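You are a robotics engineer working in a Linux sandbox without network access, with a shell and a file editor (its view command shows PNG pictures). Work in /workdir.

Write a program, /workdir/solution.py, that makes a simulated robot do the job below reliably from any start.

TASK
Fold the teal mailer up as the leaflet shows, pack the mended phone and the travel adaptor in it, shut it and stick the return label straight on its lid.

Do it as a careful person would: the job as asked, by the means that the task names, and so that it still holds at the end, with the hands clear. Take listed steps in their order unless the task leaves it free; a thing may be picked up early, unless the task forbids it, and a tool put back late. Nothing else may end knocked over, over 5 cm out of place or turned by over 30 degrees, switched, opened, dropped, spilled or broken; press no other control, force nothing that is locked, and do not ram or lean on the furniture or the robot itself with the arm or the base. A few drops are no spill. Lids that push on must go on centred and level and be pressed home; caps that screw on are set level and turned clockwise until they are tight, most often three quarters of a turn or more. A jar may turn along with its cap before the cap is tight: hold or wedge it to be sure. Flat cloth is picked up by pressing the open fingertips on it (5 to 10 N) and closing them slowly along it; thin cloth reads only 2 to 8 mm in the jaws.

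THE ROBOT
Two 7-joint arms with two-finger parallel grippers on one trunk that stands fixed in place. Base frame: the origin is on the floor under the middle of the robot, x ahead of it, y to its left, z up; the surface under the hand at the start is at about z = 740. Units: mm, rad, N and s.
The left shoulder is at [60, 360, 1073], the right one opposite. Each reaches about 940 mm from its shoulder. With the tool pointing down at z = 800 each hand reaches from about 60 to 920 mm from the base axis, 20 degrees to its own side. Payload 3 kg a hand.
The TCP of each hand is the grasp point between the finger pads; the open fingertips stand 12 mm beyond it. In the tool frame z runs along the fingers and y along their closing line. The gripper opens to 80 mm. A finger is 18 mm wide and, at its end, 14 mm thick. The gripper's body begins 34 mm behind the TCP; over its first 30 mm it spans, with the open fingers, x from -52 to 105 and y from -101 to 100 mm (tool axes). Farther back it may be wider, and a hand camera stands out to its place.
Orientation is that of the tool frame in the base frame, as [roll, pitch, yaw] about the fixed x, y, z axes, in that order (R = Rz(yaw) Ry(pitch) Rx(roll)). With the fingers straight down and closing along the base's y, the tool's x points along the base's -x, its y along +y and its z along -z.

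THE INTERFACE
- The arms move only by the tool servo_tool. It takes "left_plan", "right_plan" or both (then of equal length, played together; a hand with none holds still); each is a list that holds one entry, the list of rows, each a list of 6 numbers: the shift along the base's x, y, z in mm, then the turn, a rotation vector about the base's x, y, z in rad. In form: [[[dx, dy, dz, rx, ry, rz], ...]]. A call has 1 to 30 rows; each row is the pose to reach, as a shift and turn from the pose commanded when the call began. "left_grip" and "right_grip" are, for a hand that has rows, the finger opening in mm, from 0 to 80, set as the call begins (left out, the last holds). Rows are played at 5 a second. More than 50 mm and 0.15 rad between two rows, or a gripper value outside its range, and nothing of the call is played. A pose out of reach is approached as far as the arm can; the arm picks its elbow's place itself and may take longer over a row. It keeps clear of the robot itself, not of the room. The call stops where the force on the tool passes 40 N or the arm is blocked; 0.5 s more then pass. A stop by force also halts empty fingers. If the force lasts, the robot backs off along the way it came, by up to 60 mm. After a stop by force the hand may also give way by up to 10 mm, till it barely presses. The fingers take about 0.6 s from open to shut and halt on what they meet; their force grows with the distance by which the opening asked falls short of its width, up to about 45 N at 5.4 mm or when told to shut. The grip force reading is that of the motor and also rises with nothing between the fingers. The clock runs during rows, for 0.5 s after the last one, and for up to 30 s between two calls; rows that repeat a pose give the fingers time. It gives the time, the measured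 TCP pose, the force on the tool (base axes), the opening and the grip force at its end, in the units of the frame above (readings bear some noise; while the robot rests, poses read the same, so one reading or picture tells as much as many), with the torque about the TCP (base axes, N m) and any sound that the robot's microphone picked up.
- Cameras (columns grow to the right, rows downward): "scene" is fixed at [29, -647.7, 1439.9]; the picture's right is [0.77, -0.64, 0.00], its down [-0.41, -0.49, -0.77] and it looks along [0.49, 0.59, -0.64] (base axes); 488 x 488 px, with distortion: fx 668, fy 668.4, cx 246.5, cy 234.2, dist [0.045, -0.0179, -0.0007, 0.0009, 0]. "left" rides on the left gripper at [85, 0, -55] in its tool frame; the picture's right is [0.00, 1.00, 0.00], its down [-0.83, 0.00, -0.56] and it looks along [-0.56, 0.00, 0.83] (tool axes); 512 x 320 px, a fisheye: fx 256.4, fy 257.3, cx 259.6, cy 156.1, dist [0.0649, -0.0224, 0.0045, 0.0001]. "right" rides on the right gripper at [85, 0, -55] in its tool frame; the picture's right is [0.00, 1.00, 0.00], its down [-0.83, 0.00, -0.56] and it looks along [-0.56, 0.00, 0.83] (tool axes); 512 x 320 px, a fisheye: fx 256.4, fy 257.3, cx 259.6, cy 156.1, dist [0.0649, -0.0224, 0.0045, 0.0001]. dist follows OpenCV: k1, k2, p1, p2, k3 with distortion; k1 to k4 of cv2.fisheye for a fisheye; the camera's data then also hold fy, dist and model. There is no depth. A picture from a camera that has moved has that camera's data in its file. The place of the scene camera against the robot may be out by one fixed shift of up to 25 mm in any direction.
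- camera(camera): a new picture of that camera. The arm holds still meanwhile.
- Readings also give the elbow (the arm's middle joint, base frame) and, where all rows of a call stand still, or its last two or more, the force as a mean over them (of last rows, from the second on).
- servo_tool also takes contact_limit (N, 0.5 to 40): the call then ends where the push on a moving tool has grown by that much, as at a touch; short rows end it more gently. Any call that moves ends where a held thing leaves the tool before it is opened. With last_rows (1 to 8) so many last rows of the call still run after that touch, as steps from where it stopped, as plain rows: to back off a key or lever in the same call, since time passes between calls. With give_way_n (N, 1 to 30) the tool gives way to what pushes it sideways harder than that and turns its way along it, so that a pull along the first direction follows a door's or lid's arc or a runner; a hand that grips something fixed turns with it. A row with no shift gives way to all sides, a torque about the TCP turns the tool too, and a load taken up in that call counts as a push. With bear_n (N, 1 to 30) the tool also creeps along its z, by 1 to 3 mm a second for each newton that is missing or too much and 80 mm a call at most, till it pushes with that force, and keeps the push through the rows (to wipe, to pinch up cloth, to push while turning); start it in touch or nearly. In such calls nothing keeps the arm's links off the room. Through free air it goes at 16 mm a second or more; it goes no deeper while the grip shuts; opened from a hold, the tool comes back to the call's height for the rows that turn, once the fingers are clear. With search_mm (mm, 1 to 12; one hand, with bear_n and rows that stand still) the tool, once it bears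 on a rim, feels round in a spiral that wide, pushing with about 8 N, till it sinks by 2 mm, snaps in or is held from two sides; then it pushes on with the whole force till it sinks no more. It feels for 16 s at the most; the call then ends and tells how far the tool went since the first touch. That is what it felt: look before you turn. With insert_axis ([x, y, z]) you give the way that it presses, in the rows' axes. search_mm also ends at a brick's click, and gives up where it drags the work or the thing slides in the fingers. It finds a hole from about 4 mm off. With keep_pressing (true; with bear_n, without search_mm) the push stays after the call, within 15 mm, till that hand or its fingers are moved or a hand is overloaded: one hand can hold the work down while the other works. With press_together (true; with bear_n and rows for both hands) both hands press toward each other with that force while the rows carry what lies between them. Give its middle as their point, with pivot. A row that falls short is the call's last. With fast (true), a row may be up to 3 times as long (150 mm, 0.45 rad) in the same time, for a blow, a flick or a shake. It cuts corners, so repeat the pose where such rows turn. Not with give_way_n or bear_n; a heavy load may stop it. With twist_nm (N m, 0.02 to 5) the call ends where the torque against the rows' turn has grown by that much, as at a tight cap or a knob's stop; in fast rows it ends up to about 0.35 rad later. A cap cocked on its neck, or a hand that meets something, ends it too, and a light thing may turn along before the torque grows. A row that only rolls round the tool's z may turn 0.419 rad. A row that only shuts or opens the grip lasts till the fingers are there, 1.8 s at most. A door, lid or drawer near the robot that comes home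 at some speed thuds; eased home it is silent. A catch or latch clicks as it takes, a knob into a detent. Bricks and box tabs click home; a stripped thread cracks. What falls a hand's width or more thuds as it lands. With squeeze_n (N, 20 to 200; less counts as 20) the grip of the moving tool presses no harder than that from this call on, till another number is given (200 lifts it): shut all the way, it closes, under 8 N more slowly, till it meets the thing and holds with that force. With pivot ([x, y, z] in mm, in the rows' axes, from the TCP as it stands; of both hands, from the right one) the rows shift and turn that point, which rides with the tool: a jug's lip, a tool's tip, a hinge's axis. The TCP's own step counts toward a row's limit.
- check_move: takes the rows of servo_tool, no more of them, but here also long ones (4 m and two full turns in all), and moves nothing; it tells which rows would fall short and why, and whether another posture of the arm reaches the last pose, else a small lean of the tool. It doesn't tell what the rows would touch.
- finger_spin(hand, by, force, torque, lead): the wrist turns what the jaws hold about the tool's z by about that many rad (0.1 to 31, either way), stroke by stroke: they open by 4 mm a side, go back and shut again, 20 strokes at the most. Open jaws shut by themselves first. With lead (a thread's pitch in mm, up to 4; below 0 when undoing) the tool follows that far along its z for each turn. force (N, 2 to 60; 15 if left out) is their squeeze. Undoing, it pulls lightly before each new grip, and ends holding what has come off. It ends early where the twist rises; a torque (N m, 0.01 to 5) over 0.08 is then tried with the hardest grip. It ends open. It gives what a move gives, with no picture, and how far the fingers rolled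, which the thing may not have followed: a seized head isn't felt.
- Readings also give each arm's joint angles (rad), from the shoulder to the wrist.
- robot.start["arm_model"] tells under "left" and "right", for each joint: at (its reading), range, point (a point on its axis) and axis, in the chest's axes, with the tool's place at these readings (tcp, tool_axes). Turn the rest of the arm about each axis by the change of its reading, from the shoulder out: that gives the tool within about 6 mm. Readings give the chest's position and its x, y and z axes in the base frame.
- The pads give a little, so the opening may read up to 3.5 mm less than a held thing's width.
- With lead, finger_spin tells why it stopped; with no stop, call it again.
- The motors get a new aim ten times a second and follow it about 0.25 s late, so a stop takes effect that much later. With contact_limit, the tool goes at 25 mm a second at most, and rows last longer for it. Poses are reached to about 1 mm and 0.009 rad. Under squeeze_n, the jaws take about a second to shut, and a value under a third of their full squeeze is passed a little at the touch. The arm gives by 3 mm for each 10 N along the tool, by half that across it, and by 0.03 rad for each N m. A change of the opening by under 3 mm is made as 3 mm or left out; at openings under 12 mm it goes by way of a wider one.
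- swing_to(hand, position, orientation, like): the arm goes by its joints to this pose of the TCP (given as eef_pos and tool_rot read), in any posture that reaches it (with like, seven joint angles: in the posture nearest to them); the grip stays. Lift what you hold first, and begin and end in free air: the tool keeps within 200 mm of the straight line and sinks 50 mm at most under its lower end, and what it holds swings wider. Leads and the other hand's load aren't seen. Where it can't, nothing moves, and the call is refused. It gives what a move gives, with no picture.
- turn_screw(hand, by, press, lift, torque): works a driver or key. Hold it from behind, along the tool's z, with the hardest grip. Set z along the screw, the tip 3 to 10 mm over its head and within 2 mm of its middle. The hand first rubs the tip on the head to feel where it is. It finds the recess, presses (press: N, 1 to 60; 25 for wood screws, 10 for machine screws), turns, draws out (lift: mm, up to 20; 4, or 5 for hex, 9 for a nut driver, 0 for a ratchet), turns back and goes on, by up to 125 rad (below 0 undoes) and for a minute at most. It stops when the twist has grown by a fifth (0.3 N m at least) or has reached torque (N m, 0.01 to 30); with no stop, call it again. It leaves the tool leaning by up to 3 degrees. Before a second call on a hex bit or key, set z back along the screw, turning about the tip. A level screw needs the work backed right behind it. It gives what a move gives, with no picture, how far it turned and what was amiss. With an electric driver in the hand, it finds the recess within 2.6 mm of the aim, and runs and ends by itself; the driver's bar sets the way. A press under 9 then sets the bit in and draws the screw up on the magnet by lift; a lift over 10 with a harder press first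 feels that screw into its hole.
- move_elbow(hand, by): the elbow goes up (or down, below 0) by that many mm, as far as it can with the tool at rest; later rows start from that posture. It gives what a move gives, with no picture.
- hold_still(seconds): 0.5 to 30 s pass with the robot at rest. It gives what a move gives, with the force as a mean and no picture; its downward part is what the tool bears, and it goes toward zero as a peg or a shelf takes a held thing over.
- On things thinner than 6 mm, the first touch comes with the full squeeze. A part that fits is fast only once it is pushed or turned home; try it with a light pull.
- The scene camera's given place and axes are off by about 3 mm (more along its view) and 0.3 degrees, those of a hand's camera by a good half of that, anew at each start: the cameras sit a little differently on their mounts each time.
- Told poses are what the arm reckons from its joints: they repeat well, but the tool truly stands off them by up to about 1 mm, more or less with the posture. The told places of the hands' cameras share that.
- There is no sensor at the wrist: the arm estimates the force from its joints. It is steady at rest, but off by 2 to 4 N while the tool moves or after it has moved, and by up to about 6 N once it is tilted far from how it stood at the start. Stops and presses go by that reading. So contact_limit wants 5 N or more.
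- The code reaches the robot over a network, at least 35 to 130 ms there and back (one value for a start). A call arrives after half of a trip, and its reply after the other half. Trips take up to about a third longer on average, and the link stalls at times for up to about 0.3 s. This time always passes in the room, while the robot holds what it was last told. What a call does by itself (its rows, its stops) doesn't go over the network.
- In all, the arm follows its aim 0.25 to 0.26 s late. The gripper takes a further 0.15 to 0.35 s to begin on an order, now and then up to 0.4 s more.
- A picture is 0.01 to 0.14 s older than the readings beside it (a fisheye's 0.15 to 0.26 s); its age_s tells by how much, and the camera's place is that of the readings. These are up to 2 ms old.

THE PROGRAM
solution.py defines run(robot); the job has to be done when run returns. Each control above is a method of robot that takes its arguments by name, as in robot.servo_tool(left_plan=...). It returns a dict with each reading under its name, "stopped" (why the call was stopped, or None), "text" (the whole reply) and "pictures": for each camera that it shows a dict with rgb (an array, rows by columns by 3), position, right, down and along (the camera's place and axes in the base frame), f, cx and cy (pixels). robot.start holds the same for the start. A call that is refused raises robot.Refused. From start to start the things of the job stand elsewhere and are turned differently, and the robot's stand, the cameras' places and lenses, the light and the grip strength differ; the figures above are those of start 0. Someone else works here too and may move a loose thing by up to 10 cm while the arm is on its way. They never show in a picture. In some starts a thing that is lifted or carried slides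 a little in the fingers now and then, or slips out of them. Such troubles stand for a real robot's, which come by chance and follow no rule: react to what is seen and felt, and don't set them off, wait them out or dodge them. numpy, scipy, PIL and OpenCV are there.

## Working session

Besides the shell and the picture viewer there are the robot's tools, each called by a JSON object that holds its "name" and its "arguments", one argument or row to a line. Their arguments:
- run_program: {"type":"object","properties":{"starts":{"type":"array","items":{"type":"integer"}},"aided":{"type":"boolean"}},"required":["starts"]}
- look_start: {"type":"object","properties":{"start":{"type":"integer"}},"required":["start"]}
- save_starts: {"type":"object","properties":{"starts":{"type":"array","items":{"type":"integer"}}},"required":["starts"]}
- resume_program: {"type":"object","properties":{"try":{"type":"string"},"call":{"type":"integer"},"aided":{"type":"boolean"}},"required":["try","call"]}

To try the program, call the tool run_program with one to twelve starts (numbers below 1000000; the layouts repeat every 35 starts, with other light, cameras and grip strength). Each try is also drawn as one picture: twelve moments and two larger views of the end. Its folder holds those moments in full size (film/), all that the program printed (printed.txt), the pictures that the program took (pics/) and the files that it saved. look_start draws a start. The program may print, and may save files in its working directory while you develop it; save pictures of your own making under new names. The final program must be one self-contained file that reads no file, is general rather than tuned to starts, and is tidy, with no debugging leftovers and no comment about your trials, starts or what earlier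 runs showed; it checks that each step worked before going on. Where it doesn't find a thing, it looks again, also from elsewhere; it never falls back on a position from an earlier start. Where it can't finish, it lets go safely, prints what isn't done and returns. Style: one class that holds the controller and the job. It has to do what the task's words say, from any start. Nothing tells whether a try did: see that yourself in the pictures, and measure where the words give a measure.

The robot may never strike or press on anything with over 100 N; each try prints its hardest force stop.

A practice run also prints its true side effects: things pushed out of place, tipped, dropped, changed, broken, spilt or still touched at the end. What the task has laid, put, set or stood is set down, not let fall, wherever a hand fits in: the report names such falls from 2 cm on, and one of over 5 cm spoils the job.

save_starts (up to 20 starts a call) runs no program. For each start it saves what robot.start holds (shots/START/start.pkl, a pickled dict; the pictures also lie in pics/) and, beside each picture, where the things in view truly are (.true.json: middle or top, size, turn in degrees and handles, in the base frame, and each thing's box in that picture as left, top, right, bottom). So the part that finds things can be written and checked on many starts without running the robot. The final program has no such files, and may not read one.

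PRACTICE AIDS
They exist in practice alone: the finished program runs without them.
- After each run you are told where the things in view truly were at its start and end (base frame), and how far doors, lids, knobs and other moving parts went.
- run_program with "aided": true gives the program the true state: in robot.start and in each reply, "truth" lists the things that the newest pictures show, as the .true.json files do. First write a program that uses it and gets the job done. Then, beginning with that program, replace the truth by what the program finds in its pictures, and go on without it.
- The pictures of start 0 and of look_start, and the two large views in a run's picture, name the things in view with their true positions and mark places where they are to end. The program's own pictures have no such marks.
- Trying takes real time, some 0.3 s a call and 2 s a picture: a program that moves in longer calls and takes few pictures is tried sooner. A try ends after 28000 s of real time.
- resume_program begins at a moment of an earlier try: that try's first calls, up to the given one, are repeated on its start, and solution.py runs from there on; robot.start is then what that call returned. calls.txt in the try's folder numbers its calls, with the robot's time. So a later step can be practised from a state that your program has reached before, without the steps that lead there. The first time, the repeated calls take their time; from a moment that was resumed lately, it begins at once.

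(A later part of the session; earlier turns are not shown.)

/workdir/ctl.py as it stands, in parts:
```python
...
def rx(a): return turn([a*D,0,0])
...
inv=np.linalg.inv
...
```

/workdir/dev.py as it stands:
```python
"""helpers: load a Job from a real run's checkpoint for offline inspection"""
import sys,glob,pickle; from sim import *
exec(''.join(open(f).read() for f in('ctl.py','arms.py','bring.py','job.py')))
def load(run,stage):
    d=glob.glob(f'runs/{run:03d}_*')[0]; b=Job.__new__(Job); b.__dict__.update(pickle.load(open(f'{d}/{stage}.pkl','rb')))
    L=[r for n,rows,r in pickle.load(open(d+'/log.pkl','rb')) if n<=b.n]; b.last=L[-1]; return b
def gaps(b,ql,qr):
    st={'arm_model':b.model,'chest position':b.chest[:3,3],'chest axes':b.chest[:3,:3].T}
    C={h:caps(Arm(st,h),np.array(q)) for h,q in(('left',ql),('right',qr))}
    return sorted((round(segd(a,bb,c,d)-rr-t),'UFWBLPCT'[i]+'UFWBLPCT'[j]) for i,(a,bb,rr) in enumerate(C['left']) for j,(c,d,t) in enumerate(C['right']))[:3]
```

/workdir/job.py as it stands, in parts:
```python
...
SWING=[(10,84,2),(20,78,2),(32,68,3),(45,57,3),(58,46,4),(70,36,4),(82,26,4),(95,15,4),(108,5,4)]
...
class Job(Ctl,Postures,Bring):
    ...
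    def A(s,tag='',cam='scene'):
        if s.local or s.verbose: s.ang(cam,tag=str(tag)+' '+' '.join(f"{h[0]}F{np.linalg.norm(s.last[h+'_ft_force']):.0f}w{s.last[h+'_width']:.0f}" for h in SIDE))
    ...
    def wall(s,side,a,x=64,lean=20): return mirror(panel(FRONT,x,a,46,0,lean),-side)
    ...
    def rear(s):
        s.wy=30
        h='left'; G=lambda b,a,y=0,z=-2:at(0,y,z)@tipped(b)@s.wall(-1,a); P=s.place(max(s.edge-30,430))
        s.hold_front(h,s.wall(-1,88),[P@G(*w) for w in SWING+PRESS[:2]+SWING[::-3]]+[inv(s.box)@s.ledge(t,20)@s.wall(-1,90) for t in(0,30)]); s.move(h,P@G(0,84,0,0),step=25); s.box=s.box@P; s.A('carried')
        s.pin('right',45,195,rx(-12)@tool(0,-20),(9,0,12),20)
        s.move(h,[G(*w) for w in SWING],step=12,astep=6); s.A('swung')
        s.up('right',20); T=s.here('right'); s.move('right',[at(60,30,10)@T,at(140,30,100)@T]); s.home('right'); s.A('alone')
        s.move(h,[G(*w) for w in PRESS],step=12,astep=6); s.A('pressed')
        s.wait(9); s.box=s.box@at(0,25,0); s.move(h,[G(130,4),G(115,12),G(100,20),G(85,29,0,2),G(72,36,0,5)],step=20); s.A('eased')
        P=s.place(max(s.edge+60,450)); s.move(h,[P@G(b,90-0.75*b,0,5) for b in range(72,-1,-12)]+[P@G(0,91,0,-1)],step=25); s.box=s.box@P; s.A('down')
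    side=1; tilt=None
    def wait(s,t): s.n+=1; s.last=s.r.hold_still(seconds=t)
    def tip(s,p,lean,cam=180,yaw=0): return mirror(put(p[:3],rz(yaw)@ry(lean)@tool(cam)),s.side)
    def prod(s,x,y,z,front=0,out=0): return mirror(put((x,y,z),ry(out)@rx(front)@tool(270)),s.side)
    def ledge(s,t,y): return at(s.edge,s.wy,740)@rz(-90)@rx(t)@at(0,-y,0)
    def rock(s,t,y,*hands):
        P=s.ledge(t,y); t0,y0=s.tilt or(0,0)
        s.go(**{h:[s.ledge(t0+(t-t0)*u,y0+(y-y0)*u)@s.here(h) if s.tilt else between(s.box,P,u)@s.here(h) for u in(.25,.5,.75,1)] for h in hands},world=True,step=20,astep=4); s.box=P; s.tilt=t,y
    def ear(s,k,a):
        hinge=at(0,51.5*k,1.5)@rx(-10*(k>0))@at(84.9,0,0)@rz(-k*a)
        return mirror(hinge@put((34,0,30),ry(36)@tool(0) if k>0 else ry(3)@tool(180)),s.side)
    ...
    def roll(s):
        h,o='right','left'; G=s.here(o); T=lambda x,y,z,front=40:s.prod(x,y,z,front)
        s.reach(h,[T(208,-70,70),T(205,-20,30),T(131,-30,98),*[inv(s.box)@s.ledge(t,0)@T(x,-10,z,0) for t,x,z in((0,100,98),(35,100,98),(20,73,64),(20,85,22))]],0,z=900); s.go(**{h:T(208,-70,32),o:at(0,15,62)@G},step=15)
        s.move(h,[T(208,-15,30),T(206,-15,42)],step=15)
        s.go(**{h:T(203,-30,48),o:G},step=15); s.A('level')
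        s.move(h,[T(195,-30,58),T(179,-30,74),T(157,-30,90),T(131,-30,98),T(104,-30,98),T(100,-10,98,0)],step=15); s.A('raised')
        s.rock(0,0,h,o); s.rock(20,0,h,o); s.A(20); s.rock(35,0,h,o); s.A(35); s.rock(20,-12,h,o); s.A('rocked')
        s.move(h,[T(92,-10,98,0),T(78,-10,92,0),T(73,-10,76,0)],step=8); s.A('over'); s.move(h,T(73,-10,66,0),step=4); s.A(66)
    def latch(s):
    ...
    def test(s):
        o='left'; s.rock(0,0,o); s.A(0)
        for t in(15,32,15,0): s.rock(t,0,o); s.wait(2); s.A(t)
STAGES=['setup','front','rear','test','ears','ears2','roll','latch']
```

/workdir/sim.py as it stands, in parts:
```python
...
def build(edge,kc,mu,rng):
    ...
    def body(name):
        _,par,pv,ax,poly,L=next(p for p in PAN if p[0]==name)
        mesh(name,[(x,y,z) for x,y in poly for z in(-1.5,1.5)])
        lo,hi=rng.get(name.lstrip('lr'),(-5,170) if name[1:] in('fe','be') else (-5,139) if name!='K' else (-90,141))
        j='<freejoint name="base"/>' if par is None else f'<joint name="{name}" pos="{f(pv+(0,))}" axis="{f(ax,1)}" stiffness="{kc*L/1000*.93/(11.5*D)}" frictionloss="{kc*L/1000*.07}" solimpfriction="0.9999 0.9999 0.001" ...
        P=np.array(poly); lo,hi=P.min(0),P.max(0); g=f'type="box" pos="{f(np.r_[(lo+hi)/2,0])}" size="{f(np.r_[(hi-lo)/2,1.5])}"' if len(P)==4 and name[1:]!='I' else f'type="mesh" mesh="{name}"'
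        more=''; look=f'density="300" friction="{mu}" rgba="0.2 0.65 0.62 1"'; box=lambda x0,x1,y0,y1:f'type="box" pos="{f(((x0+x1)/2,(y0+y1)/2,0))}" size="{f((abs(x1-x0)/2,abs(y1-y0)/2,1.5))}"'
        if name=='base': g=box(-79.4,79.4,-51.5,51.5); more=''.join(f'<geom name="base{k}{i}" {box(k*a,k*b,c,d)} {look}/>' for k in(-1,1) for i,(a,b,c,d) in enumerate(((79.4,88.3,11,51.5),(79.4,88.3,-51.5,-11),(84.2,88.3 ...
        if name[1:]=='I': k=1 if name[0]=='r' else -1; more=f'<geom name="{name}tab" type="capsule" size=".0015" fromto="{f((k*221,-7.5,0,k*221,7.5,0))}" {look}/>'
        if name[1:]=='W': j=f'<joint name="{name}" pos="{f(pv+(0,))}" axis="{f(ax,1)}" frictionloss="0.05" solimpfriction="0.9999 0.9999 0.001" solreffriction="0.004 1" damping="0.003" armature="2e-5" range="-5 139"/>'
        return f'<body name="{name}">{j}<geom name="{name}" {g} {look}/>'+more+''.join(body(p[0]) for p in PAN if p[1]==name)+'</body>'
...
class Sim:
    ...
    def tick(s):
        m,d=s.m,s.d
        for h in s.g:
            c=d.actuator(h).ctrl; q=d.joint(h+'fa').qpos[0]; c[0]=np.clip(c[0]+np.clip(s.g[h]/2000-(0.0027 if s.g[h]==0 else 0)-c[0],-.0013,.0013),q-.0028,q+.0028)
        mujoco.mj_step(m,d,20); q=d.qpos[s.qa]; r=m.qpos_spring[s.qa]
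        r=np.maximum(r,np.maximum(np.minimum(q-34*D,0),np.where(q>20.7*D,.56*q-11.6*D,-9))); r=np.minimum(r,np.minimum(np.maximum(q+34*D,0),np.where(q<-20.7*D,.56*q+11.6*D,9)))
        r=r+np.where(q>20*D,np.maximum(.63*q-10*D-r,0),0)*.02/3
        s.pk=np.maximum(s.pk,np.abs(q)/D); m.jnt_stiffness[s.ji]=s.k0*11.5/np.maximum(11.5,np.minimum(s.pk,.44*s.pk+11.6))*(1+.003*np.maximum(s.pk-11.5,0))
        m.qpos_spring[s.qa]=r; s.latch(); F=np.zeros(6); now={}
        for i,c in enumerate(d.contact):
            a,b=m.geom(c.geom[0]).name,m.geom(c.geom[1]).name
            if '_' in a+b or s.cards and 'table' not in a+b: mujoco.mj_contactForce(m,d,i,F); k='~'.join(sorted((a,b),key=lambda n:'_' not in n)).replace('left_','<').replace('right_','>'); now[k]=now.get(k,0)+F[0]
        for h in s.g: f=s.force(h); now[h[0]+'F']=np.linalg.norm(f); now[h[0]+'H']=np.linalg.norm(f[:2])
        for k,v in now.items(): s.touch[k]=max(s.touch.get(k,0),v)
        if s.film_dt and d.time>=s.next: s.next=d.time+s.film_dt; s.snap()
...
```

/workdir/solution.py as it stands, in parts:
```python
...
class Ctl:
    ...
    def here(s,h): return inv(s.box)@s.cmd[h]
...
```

```bash
cd /workdir && for r in 049 050 051 052 053; do echo "--- $r"; cut -c1-170 runs/${r}_start33/printed.txt | head -24; done; sed -n '/def test/,/^STAGES/p' runs/053_start33/solution.py; cat fitc.py | head -20
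```

```text
--- 049
== roll 84 119
    right margin 0.40 out 46 [2.2, 0.74, -1.15, 2.54, 1.64, 0.0, -0.38]
[89] tilted lF2w3 rF2w0 B=59 F=57 rfe=74 | base [ 2.  7. 32.] yaw -90.0 tilt 35
[91] under lF1w3 rF2w0 F=57 rbe=72 rfe=74 rO=6 | base [ 2.  7. 32.] yaw -90.0 tilt 35
[93] level lF11w3 rF2w0 B=60 F=87 rfe=74 rI=9 rO=22 rT=11 | base [2. 7. 4.] yaw -88.0 tilt 1
[95] (195, -30, 52) lF10w3 rF4w0 B=60 F=87 rfe=75 rI=13 rO=23 rT=15 | base [1. 7. 3.] yaw -88.0 tilt 1
[97] (179, -30, 67) lF11w4 rF5w0 B=60 F=87 rbe=72 rfe=77 rI=13 rO=29 rT=26 | base [0. 8. 3.] yaw -88.0 tilt 1
[99] (157, -30, 88) lF10w3 rF3w0 B=60 F=90 rbe=72 rfe=86 rI=6 rO=52 rT=17 | base [0. 6. 2.] yaw -88.0 tilt 1
[101] (131, -30, 98) lF10w3 rF5w0 B=60 F=90 rbe=76 rfe=88 rI=6 rO=66 rT=16 | base [0. 7. 2.] yaw -88.0 tilt 1
[103] (112, -30, 98) lF11w3 rF6w0 B=60 F=90 rbe=83 rfe=89 rI=5 rO=79 rT=15 | base [0. 5. 2.] yaw -88.0 tilt 0
[105] (100, -30, 98) lF10w3 rF4w0 B=60 F=90 rbe=88 rfe=89 rI=4 rO=87 rT=14 | base [1. 4. 2.] yaw -89.0 tilt 0
[107] raised lF11w3 rF3w0 F=91 rbe=90 rfe=90 rI=5 rO=90 rT=16 | base [1. 3. 2.] yaw -90.0 tilt 0
[109] open lF10w3 rF1w64 F=91 rbe=89 rfe=89 rI=5 rO=89 rT=15 | base [1. 2. 2.] yaw -90.0 tilt 0
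[111] (76, 98, 25) lF11w3 rF3w64 F=91 rbe=90 rfe=90 rI=11 rO=90 rT=25 | base [1. 2. 2.] yaw -90.0 tilt 0
[113] (63, 88, 25) lF10w3 rF5w64 F=91 rbe=90 rfe=90 rI=12 rO=90 rT=44 | base [1. 2. 1.] yaw -90.0 tilt 0
[115] (57, 74, 25) lF10w3 rF6w64 B=60 F=91 rbe=90 rfe=90 rI=25 rO=90 rT=55 | base [1. 2. 1.] yaw -90.0 tilt 0
[117] (48, 62, 25) lF10w3 rF4w64 B=60 F=91 rbe=91 rfe=90 rI=44 rO=90 rT=57 | base [1. 2. 1.] yaw -90.0 tilt 0
[119] (43, 50, 20) lF11w3 rF2w64 B=60 F=91 rbe=90 rfe=89 rI=51 rO=89 rT=64 | base [1. 2. 1.] yaw -90.0 tilt 0
[121] down lF10w3 rF3w52 B=60 F=91 rbe=88 rfe=89 rI=57 rO=87 rT=74 | base [1. 2. 1.] yaw -90.0 tilt 0
[123] down lF11w3 rF3w52 B=60 F=91 rbe=88 rfe=89 rI=66 rO=87 rT=73 | base [1. 2. 1.] yaw -90.0 tilt 0
== pinch 123 154
[125] 40 lF10w3 rF3w40 B=60 F=91 rbe=88 rfe=89 rI=73 rO=88 rT=72 | base [1. 2. 1.] yaw -90.0 tilt 0
[127] 30 lF10w3 rF1w28 B=60 F=91 rbe=89 rfe=89 rI=86 rO=89 rT=70 | base [1. 2. 1.] yaw -90.0 tilt 0
[129] 22 lF10w3 rF2w22 B=60 F=91 rbe=89 rfe=89 rI=97 rO=89 rT=66 | base [1. 2. 1.] yaw -90.0 tilt 0
--- 050
== test 133 162
[135] loose lF10w3 rF2w12 B=61 F=91 rbe=90 rfe=90 rI=118 rO=90 rT=56 | base [1. 2. 1.] yaw -90.0 tilt 0
[137] 23 lF9w3 rF3w12 B=61 F=91 rbe=90 rfe=90 rI=119 rO=90 rT=56 | base [1. 2. 1.] yaw -90.0 tilt 0
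[1.1, 0.2, 3.1] [520.3, 45.1, 776.2]
[139] 21 lF9w3 rF7w12 B=61 F=91 rbe=90 rfe=90 rI=119 rO=90 rT=56 | base [1. 2. 1.] yaw -90.0 tilt 0
[-1.0, -1.5, 7.1] [520.3, 45.2, 775.5]
[141] 19 lF9w3 rF11w12 B=61 F=91 rbe=90 rfe=90 rI=119 rO=90 rT=56 | base [1. 2. 1.] yaw -90.0 tilt 0
[-2.2, -2.7, 10.4] [520.3, 45.3, 775.5]
[143] 17 lF9w3 rF16w13 B=61 F=91 rbe=90 rfe=90 rI=118 rO=90 rT=56 | base [1. 2. 1.] yaw -90.0 tilt 0
[-3.8, -3.8, 14.9] [520.5, 45.3, 775.4]
[145] shut lF10w3 rF16w9 B=61 F=91 rbe=90 rfe=90 rI=121 rO=90 rT=58 | base [1. 2. 1.] yaw -89.0 tilt 0
[147] 15 lF10w3 rF20w9 B=61 F=91 rbe=90 rfe=90 rI=121 rO=90 rT=58 | base [1. 2. 1.] yaw -89.0 tilt 0
[149] open lF9w3 rF1w30 B=61 F=91 rbe=89 rfe=89 rI=112 rO=89 rT=54 | base [1. 2. 1.] yaw -90.0 tilt 0
[151] up lF11w3 rF1w30 B=61 F=91 rbe=72 rfe=87 rI=73 rO=54 rT=40 | base [2. 2. 2.] yaw -90.0 tilt 0
--- 051
== ears 73 100
    right margin 0.36 out 295 [-0.81, 0.65, 1.35, 2.48, -1.28, 0.18, 0.36]
[78] front ear lF11w3 rF6w0 B=62 F=91 rfe=145 | base [1. 1. 2.] yaw -90.0 tilt 0
== roll 79 110
    right margin 0.40 out 46 [-0.97, -0.69, 2.02, 2.53, 1.64, -0.04, -0.4]
[84] tilted lF2w3 rF2w0 B=62 F=57 rfe=74 | base [ 2.  7. 31.] yaw -90.0 tilt 34
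[87] level lF18w3 rF4w0 B=53 F=90 lO=3 lT=2 rfe=74 rI=13 rO=3 rT=33 | base [ 5.  7. 10.] yaw -88.0 tilt 5
[89] raised lF15w3 rF0w0 F=91 lO=3 rfe=74 rT=40 | base [5. 2. 5.] yaw -90.0 tilt 3
[92] over lF15w3 rF1w64 B=53 F=91 lO=2 rfe=74 rT=40 | base [5. 2. 5.] yaw -90.0 tilt 2
[94] down lF14w3 rF1w52 B=53 F=91 lO=2 rfe=79 rT=40 | base [5. 2. 5.] yaw -90.0 tilt 2
== pinch 94 134
[96] 30 lF14w3 rF1w30 B=53 F=91 lO=2 rfe=86 rT=40 | base [4. 2. 5.] yaw -90.0 tilt 2
[98] 0 lF13w3 rF4w3 B=53 F=91 lO=2 rfe=92 rT=40 | base [4. 2. 5.] yaw -90.0 tilt 2
== test 98 137
[100] 24 lF11w3 rF4w3 B=53 F=91 rfe=91 rT=40 | base [3. 2. 2.] yaw -90.0 tilt 1
[520.7, 44.0, 776.9]
[102] 21 lF10w3 rF7w3 B=53 F=91 rfe=91 rT=40 | base [2. 2. 1.] yaw -90.0 tilt 0
[520.8, 43.9, 775.2]
[104] 18 lF11w3 rF13w3 B=53 F=92 rfe=91 rT=40 | base [2. 2. 1.] yaw -90.0 tilt 0
[521.0, 43.9, 774.9]
[106] open lF12w3 rF1w30 B=53 F=91 rfe=75 rT=40 | base [2. 2. 2.] yaw -90.0 tilt 0
[108] up lF11w3 rF2w30 B=53 F=91 rfe=74 rT=40 | base [2. 2. 2.] yaw -90.0 tilt 0
--- 052
== ears 73 100
    right margin 0.36 out 295 [-0.81, 0.65, 1.35, 2.48, -1.28, 0.18, 0.36]
[78] front ear lF11w3 rF6w0 B=62 F=91 rfe=145 | base [1. 1. 2.] yaw -90.0 tilt 0
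[80] once lF12w3 rF2w0 B=62 F=92 rfe=74 | base [1. 2. 1.] yaw -90.0 tilt 0
[84] held 30 lF11w3 rF2w0 B=62 F=92 rfe=86 | base [1. 2. 1.] yaw -90.0 tilt 0
[86] 4x lF10w3 rF2w0 B=62 F=91 rfe=86 | base [2. 2. 2.] yaw -90.0 tilt 0
[88] behind lF13w4 rF6w0 F=92 rbe=35 rfe=86 | base [-6.  8.  1.] yaw -84.0 tilt 0
[90] back ear lF10w3 rF3w0 B=62 F=92 rbe=139 rfe=86 | base [1. 2. 2.] yaw -89.0 tilt 0
[92] ears lF8w3 rF1w0 F=92 rbe=72 rfe=86 | base [1. 2. 2.] yaw -90.0 tilt 0
== roll 92 160
    right margin 0.40 out 46 [2.2, 0.74, -1.15, 2.54, 1.64, 0.0, -0.38]
[97] tilted lF1w3 rF3w0 B=60 F=57 rfe=86 | base [ 2.  6. 32.] yaw -90.0 tilt 35
[100] level lF9w3 rF1w0 B=60 F=90 rfe=86 rI=5 rO=27 rT=6 | base [1. 6. 2.] yaw -88.0 tilt 0
[102] raised lF9w3 rF3w0 F=91 rbe=90 rfe=90 rI=10 rO=90 rT=13 | base [1. 3. 2.] yaw -89.0 tilt 0
[105] over lF8w3 rF3w64 B=60 F=91 rbe=89 rfe=90 rI=61 rO=90 rT=56 | base [1. 3. 1.] yaw -89.0 tilt 0
[107] down lF8w3 rF12w52 B=60 F=91 rbe=87 rfe=89 rI=84 rO=86 rT=58 | base [0. 3. 2.] yaw -89.0 tilt 0
== pinch 107 184
[109] 30 lF9w3 rF1w30 B=60 F=91 rbe=88 rfe=89 rI=99 rO=88 rT=53 | base [1. 2. 2.] yaw -90.0 tilt 0
[111] 0 lF9w3 rF2w9 B=60 F=91 rbe=90 rfe=90 rI=122 rO=90 rT=57 | base [0. 2. 1.] yaw -89.0 tilt 0
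== stand 111 187
[113] let go lF2w30 rF1w9 B=61 F=91 rbe=90 rfe=90 rI=122 rO=90 rT=58 | base [-1.  2.  2.] yaw -90.0 tilt 0
    left margin 0.40 out 330 [-0.29, 0.69, 0.36, 1.38, -0.2, 1.64, -3.05]
[119] behind lF2w0 rF1w9 B=61 F=91 rbe=90 rfe=90 rI=121 rO=90 rT=59 | base [0. 2. 2.] yaw -90.0 tilt 0
[121] loose lF2w0 rF1w13 B=61 F=77 rbe=90 rfe=90 rI=121 rO=90 rT=51 | base [2. 2. 2.] yaw -89.0 tilt 0
--- 053
== test 73 100
    right margin 0.40 out 330 [-0.79, 0.59, 1.33, 2.49, -1.21, 0.13, 0.31]
[79] at lF12w3 rF4w0 B=62 F=91 rfe=134 | base [1. 2. 2.] yaw -89.0 tilt 0
[81] 0 lF14w3 rF2w0 B=62 F=91 rfe=68 | base [2. 2. 2.] yaw -90.0 tilt 0
68.1
[85] 2 lF12w3 rF1w0 B=62 F=91 rfe=75 | base [2. 2. 2.] yaw -90.0 tilt 0
74.9
[89] 4 lF11w3 rF2w0 B=62 F=91 rfe=78 | base [2. 2. 2.] yaw -90.0 tilt 0
77.9
[93] 8 lF12w3 rF2w0 B=62 F=91 rfe=78 | base [2. 2. 2.] yaw -90.0 tilt 0
78.1
[97] 16 lF12w3 rF2w0 B=62 F=91 rfe=79 | base [2. 2. 2.] yaw -90.0 tilt 0
78.9
[101] 30 lF13w3 rF2w0 B=62 F=91 rfe=79 | base [2. 2. 2.] yaw -90.0 tilt 0
78.9
[106] 60 lF11w3 rF1w0 B=62 F=91 rfe=79 | base [2. 2. 2.] yaw -90.0 tilt 0
79.2
[108] at lF12w3 rF9w0 B=62 F=91 rfe=168 | base [2. 0. 1.] yaw -91.0 tilt 0
[110] 0 lF12w3 rF2w0 B=62 F=92 rfe=87 | base [2. 2. 2.] yaw -90.0 tilt 0
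86.9
[114] 30 lF10w3 rF1w0 B=62 F=92 rfe=100 | base [2. 2. 2.] yaw -90.0 tilt 0
100.5
[115] later lF10w3 rF1w0 B=62 F=91 rfe=100 | base [2. 2. 2.] yaw -90.0 tilt 0
100.4
    def test(s):
        h='right'; fe=lambda a,z=42:s.tip((84.9+42*cosd(a),-51.5+42*sind(a),z),35,0,-20)
        s.reach(h,[fe(-40,90),fe(-40),fe(118)],0); s.move(h,fe(-40),step=25); s.move(h,[fe(a) for a in range(-30,46,15)],step=12)
        for top,t in((105,0),(105,2),(105,4),(105,8),(105,16),(105,30),(105,60),(135,0),(135,30)):
            s.move(h,[fe(a) for a in range(60,top+1,15)],step=12)
            if t==0: s.A('at')
            for k in range(0,t,30): s.r.hold_still(seconds=min(t,30)); s.n+=1
            s.move(h,[fe(90),fe(60),fe(45)]); s.A(t); print(s.th['teal mailer right front ear']['now'])
        s.r.hold_still(seconds=30); s.r.hold_still(seconds=30); s.A('later'); print(s.th['teal mailer right front ear']['now'])
STAGES=['setup','front','rear','ears','roll','pinch','stand','test']
import sys,glob,pickle,numpy as np
from scipy.spatial.transform import Rotation as Rot
exec(open('kin.py').read()); np.set_printoptions(precision=2,suppress=True,linewidth=200)
S=pickle.load(open('shots/33/start.pkl','rb')); A={h:Arm(S,h) for h in('left','right')}
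L=pickle.load(open(glob.glob(f'runs/{int(sys.argv[1]):03d}_*')[0]+'/log.pkl','rb')); prev=S
for n,rows,r in L:
    for h in rows:
        if len(rows[h])>3:
            q=np.array(prev[h+'_joint angles']); q0=q
            for T in rows[h]: q,e=A[h].ik(T[:3,3],T[:3,:3],q,n=30)
            t=np.array(r[h+'_joint angles']); p,R,P,Ax=A[h].fk(t); J=np.vstack([np.cross(Ax,p-P).T/400,Ax.T]); N=np.linalg.svd(J)[2][-1]; N*=np.sign(N[0])
            print(n,h[0],len(rows[h]),t,'null err %.2f'%(N@(t-q)),N,np.round(r[h+'_elbow']))
    prev=r
```

```bash
cd /workdir && python3 - <<'E'
import re
s=open('job.py').read()
i=s.index("    def ledge(s"); j=s.index("    def ear(s,k,a)"); s=s[:i]+s[j:]
i=s.index("    def test(s)"); j=s.index("STAGES=["); s=s[:i]+s[j:]
s=s.replace("'rear','test','ears'","'rear','ears'").replace("; tilt=None","")
s=s.replace("+SWING[::-3]]+[inv(s.box)@s.ledge(t,20)@s.wall(-1,90) for t in(0,30)]); s.move","]); s.move")
s=s.replace("        s.rock(0,0,h,o); s.rock(20,0,h,o); s.A(20); s.rock(35,0,h,o); s.A(35); s.rock(20,-12,h,o); s.A('rocked')\n","")
s=s.replace("*[inv(s.box)@s.ledge(t,0)@T(x,-10,z,0) for t,x,z in((0,100,98),(35,100,98),(20,73,64),(20,85,22))]]","T(73,-10,64,0),T(85,-10,22,0)]")
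s=s.replace("rx(-10*(k>0))","rx(-2*(k>0))")
open('job.py','w').write(s)
s=open('sim.py').read()
s=s.replace('kc*L/1000*.93','kc*L/1000*.83').replace('kc*L/1000*.07','kc*L/1000*.17').replace('density="300"','density="400"')
s=s.replace("np.where(q>20.7*D,.56*q-11.6*D,-9)","np.where(q>20.7*D,.47*q-9.7*D,-9)").replace("np.maximum(.63*q-10*D-r,0)","np.maximum(.57*q-8*D-r,0)")
open('sim.py','w').write(s)
E
cp runs/056_start33/test.pkl runs/056_start33/ears.pkl; python3 mk.py ears latch 56; time CARDS=1 python3 off.py 1 6 2>&1 | cut -c1-190 | sed -n '/down/,$p' | grep -v 'astride\|shut'
```

```text
resume 056_start33 call 66
[53] down lF10w3 rF0w-0 B=69 F=90 lfe=2 lI=2 lW=9 lT=2 rfe=2 rI=2 rW=5 rT=2 | base [ 1.3 -0.   1.5] yaw -90.2 t0 | lF:10 | l:j4 0.42 r:j4 0.64 gap 254BP
== ears
    right margin 0.40 out 65 [2.4, 0.86, -1.75, 2.53, 1.05, 1.1, 1.5]
[61] 90 lF8w3 rF4w2 B=71 F=90 lfe=2 lI=2 lW=9 lT=2 rfe=90 rI=2 rW=4 rT=2 | base [1.2 0.6 1.5] yaw -90.0 t0 | >pada~rfe:48 >padb~rfe:48 lF:13 lH:9 rF:15 rH:15 | l:j4 0.45 r:j4 0.57 gap 7BF
[65] bent lF9w3 rF7w26 B=71 F=90 lfe=2 lI=2 lW=9 lT=2 rfe=144 rI=2 rW=5 rT=2 | base [-0.7  0.5  1.5] yaw -90.2 t0 | >finb~rfe:8 >pada~rfe:24 >padb~rfe:28 >palm~rfe:5 lF:13 lH:8 rF:12 rH:11 |
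[67] up lF7w3 rF0w26 B=71 F=90 lfe=2 lI=2 lW=9 lT=2 rfe=83 rI=2 rW=5 rT=2 | base [ 0.9 -0.1  1.5] yaw -90.4 t0 | >finb~rfe:4 >padb~rfe:3 lF:11 | l:j4 0.45 r:j4 0.53 gap 20BF
== ears2
[74] 90 lF7w3 rF11w2 B=88 F=90 lfe=2 lI=2 lW=7 lO=2 lT=2 rbe=89 rfe=83 rI=2 rW=5 rT=2 | base [ 0.9 -1.7  1.5] yaw -91.3 t0 | <palm~lW:1 >pada~rbe:53 >padb~rbe:51 lF:13 lH:11 rF:21 rH:19 | l:
[78] bent lF7w3 rF6w26 B=81 F=90 lfe=2 lI=2 lW=6 lO=2 lT=2 L=-3 rbe=138 rfe=83 rI=2 rW=5 rT=2 | base [-4.   1.8  1.5] yaw -88.5 t0 | <palm~lW:1 >finb~rbe:4 >pada~rbe:24 >padb~rbe:29 lF:12 lH
[80] up lF6w3 rF0w26 B=72 F=90 lfe=2 lI=2 lW=6 lO=2 lT=2 L=-2 rbe=79 rfe=83 rI=2 rW=5 rT=2 | base [-2.6  1.5  1.5] yaw -89.3 t0 | >padb~rbe:4 lF:9 | l:j4 0.45 r:j6 0.58 gap 4BF
== roll
    right margin 0.03 out 245 [-1.38, 1.16, 1.69, 3.01, -2.13, 1.3, 1.86]
[87] level lF9w3 rF4w-0 B=68 F=89 lfe=2 lI=2 lW=6 lT=2 rbe=79 rfe=83 rI=4 rW=5 rO=27 rT=5 | base [-2.6  6.1  2.9] yaw -87.5 t1 | <finb~F:1 >fina~rI:4 lF:10 | l:j4 0.41 r:j7 0.02 gap 57BW
[89] raised lF9w3 rF3w-0 B=68 F=89 lfe=2 lI=2 lW=6 lT=2 rbe=87 rfe=89 rI=8 rW=5 rO=85 rT=9 | base [-3.2  3.7  1.5] yaw -88.6 t0 | <finb~F:1 >fina~rI:7 lF:11 rF:8 rH:8 rO~rbe:2 rO~rfe:4 | l:j
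[91] over lF9w3 rF11w-0 B=68 F=89 lfe=2 lI=2 lW=6 lT=2 rbe=89 rfe=89 rI=12 rW=5 rO=89 rT=54 | base [-3.   3.6  1.5] yaw -88.7 t0 | >fina~rI:11 lF:9 rF:13 rO~rbe:2 rO~rfe:2 rT~rbe:5 | l:j4 0.
[93] 66 lF9w3 rF11w-0 B=68 F=89 lfe=2 lI=2 lW=6 lT=2 rbe=88 rfe=89 rI=13 rW=5 rO=86 rT=77 | base [-3.   3.6  1.5] yaw -88.7 t0 | >fina~rI:11 lF:9 rF:12 rO~rbe:1 rO~rfe:0 rT~rbe:1 | l:j4 0.45
== latch
[95] open lF9w3 rF7w56 B=68 F=89 lfe=2 lI=2 lW=6 lT=2 rbe=97 rfe=90 rI=17 rW=5 rO=90 rT=75 | base [-3.   3.5  1.5] yaw -88.7 t0 | >fina~rI:14 lF:10 rF:14 rO~rbe:1 rO~rfe:1 rT~rbe:7 | l:j4 0.
[97] down lF9w3 rF7w56 B=68 F=89 lfe=2 lI=2 lW=6 lO=2 lT=2 rbe=88 rfe=89 rI=64 rW=5 rO=88 rT=74 | base [-2.9  3.5  1.5] yaw -88.7 t0 | >fina~rI:8 >pada~rI:8 lF:10 rF:12 rO~rbe:2 rO~rfe:4 rT~
[99] 36 lF8w3 rF9w36 B=68 F=89 lfe=2 lI=2 lW=6 lO=2 lT=2 rbe=88 rfe=89 rI=75 rW=5 rO=88 rT=72 | base [1.1 2.3 1.6] yaw -89.6 t0 | >pada~rI:8 >padb~rO:3 lF:13 rF:9 rH:9 rO~rbe:8 rO~rfe:1 rT~r
       [87.7 72.3 75. ] 36.5 None [ 75.4 -10.7  28.2] 
[101] 22 lF6w3 rF7w23 B=68 F=89 lfe=2 lI=2 lW=6 lO=2 lT=2 rbe=89 rfe=89 rI=91 rW=5 rO=88 rT=71 | base [0.5 2.1 1.8] yaw -89.6 t0 | >pada~rI:10 >padb~rO:10 lF:9 lH:8 rF:10 rH:10 rO~rbe:7 rO~r
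       [88.4 70.6 90.7] 22.9 None [ 80.  -10.6  28. ] 
[103] 11 lF5w3 rF3w11 B=68 F=89 lfe=2 lI=2 lW=6 lT=2 rbe=90 rfe=89 rI=110 rW=5 rO=90 rT=68 | base [-0.2  2.1  1.8] yaw -89.6 t0 | >pada~rI:20 >padb~rO:21 rF:8 rH:8 rItab~base:21 rO~rfe:2 rT~
       [ 89.7  67.5 110. ] 11.1 None [ 84.4 -10.5  27.9] 
[105] 22 lF4w3 rF4w11 B=68 F=89 lfe=2 lI=2 lW=6 lO=2 lT=2 rbe=90 rfe=89 rI=111 rW=5 rO=90 rT=67 | base [-0.1  1.9  1.5] yaw -89.8 t0 | >pada~rI:3 >padb~rO:2 rItab~base:21 rO~rfe:2 rT~rbe:73 
       [ 89.7  67.1 110.5] 11.2 None [ 84.4 -10.1  22.9] 
[107] 18 lF4w3 rF15w11 B=68 F=89 lfe=2 lI=2 lW=6 lO=2 lT=2 rbe=90 rfe=89 rI=110 rW=5 rO=90 rT=67 | base [-0.   2.   1.5] yaw -89.8 t0 | >pada~rI:3 >padb~rO:1 >palm~rT:13 rF:15 rItab~base:18 
       [ 89.7  67.2 110.4] 11.2 None [ 84.5 -10.1  22.5] 
[109] 14 lF5w3 rF28w11 B=68 F=89 lfe=2 lI=2 lW=6 lO=2 lT=2 rbe=90 rfe=89 rI=110 rW=5 rO=90 rT=67 | base [-0.1  2.   1.5] yaw -89.8 t0 | >pada~rI:4 >palm~rT:25 rF:28 rItab~base:20 rO~rfe:2 rT
       [ 89.7  67.3 110.3] 11.3 None [ 84.4 -10.   22.4] 
[111] open lF5w3 rF27w30 B=68 F=89 lfe=2 lI=2 lW=6 lO=2 lT=2 rbe=89 rfe=89 rI=98 rW=5 rO=89 rT=68 | base [-0.2  2.1  1.5] yaw -89.8 t0 | >pada~rI:4 >palm~rT:33 rF:33 rItab~base:20 rO~rbe:2 r
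       [89.  68.5 97.8] 30.2 None [ 85.  -10.   22.3] 
[113] up lF4w3 rF0w30 B=68 F=90 lfe=2 lI=2 lW=6 lT=2 rbe=79 rfe=87 rI=63 rW=4 rO=53 rT=42 | base [-0.3  0.6  1.5] yaw -90.2 t0 | >fina~rI:1 >fina~rItab:1 >pada~rI:7 >padb~rO:5 >padb~rT:4 >pa
       [53.1 41.6 62.9] 30.0 None [ 85.  -10.   84.1] 
real	1m30.977s
user	1m26.228s
sys	0m0.202s
```

```bash
cd /workdir && ls runs/052_start33 && sed -n '/def roll/,/^STAGES/p' runs/052_start33/solution.py | cut -c1-230; python3 - <<'E'
from dev import *
b=load(52,'stand'); print(b.n,b.box[:3,3],b.here('right'),b.here('left')[:3,3])
E
```

```text
calls.txt
ears.pkl
end.pkl
film
film.png
log.pkl
pics
pinch.pkl
printed.txt
roll.pkl
solution.py
stand.pkl
test.pkl
    def roll(s):
        h,o='right','left'; G=s.here(o); T=lambda x,y,z,lean=40:s.tip((x,y,z),lean,0,-90); N=s.inner
        s.reach(h,[T(208,-70,70),T(205,-20,30),T(131,-30,98),N(95,104,25,64),N(48,26,0,48)],0,z=900); s.go(**{h:T(208,-70,32),o:at(0,15,62)@G},step=15); s.A('tilted')
        s.move(h,[T(208,-15,30),T(206,-15,42)],step=15)
        s.go(**{h:T(203,-30,48),o:G},step=15); s.A('level')
        s.move(h,[T(195,-30,58),T(179,-30,74),T(157,-30,90),T(131,-30,98),T(104,-30,98),N(88,100,20,0)],step=15); s.A('raised')
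        s.move(h,N(90,104,25,64),64,step=8)
        s.move(h,[N(*p,64) for p in((76,98,25),(63,88,25),(57,74,25),(48,62,25),(43,50,20))],step=10); s.A('over')
        s.move(h,[N(45,38,10,56),N(48,28,0,48)],52,step=5); s.A('down')
    def pinch(s):
        h='right'
        for w,x in((30,78),(0,85)): s.move(h,s.inner(x,32,0,0),w,step=4,hold=2); s.A(w)
    def stand(s):
        o='left'; P=lambda x,y,z:put((x,y,z),rx(-30)@tool(90))
        s.jaws(o,30); s.A('let go'); s.back(o,60); s.reach(o,[P(-250,145,60),P(-50,145,48),P(-50,62,52)],0)
        s.move(o,P(-50,145,48)); s.A('behind'); s.jaws('right',12,5); s.A('loose')
        for y in(110,85,70,62): s.move(o,P(-50,y,50),step=10); s.A(y)
    def test(s):
        h='right'; N=s.inner
        s.jaws(h,0)
        for z in(26,23,20): s.move(h,N(85,z,0,0),step=2); s.A(z); print(s.last[h+'_eef_pos'])
        s.jaws(h,30); s.A('open'); s.up(h,60); s.A('up','right')
STAGES=['setup','front','rear','ears','roll','pinch','stand','test']
111 [520. 130. 740.] [[ -0.   -1.    0.   85. ]
 [ -1.    0.    0.2 -16.1]
 [ -0.2   0.   -1.   43.8]
 [  0.    0.    0.    1. ]] [-62.  -49.9  46.5]
```

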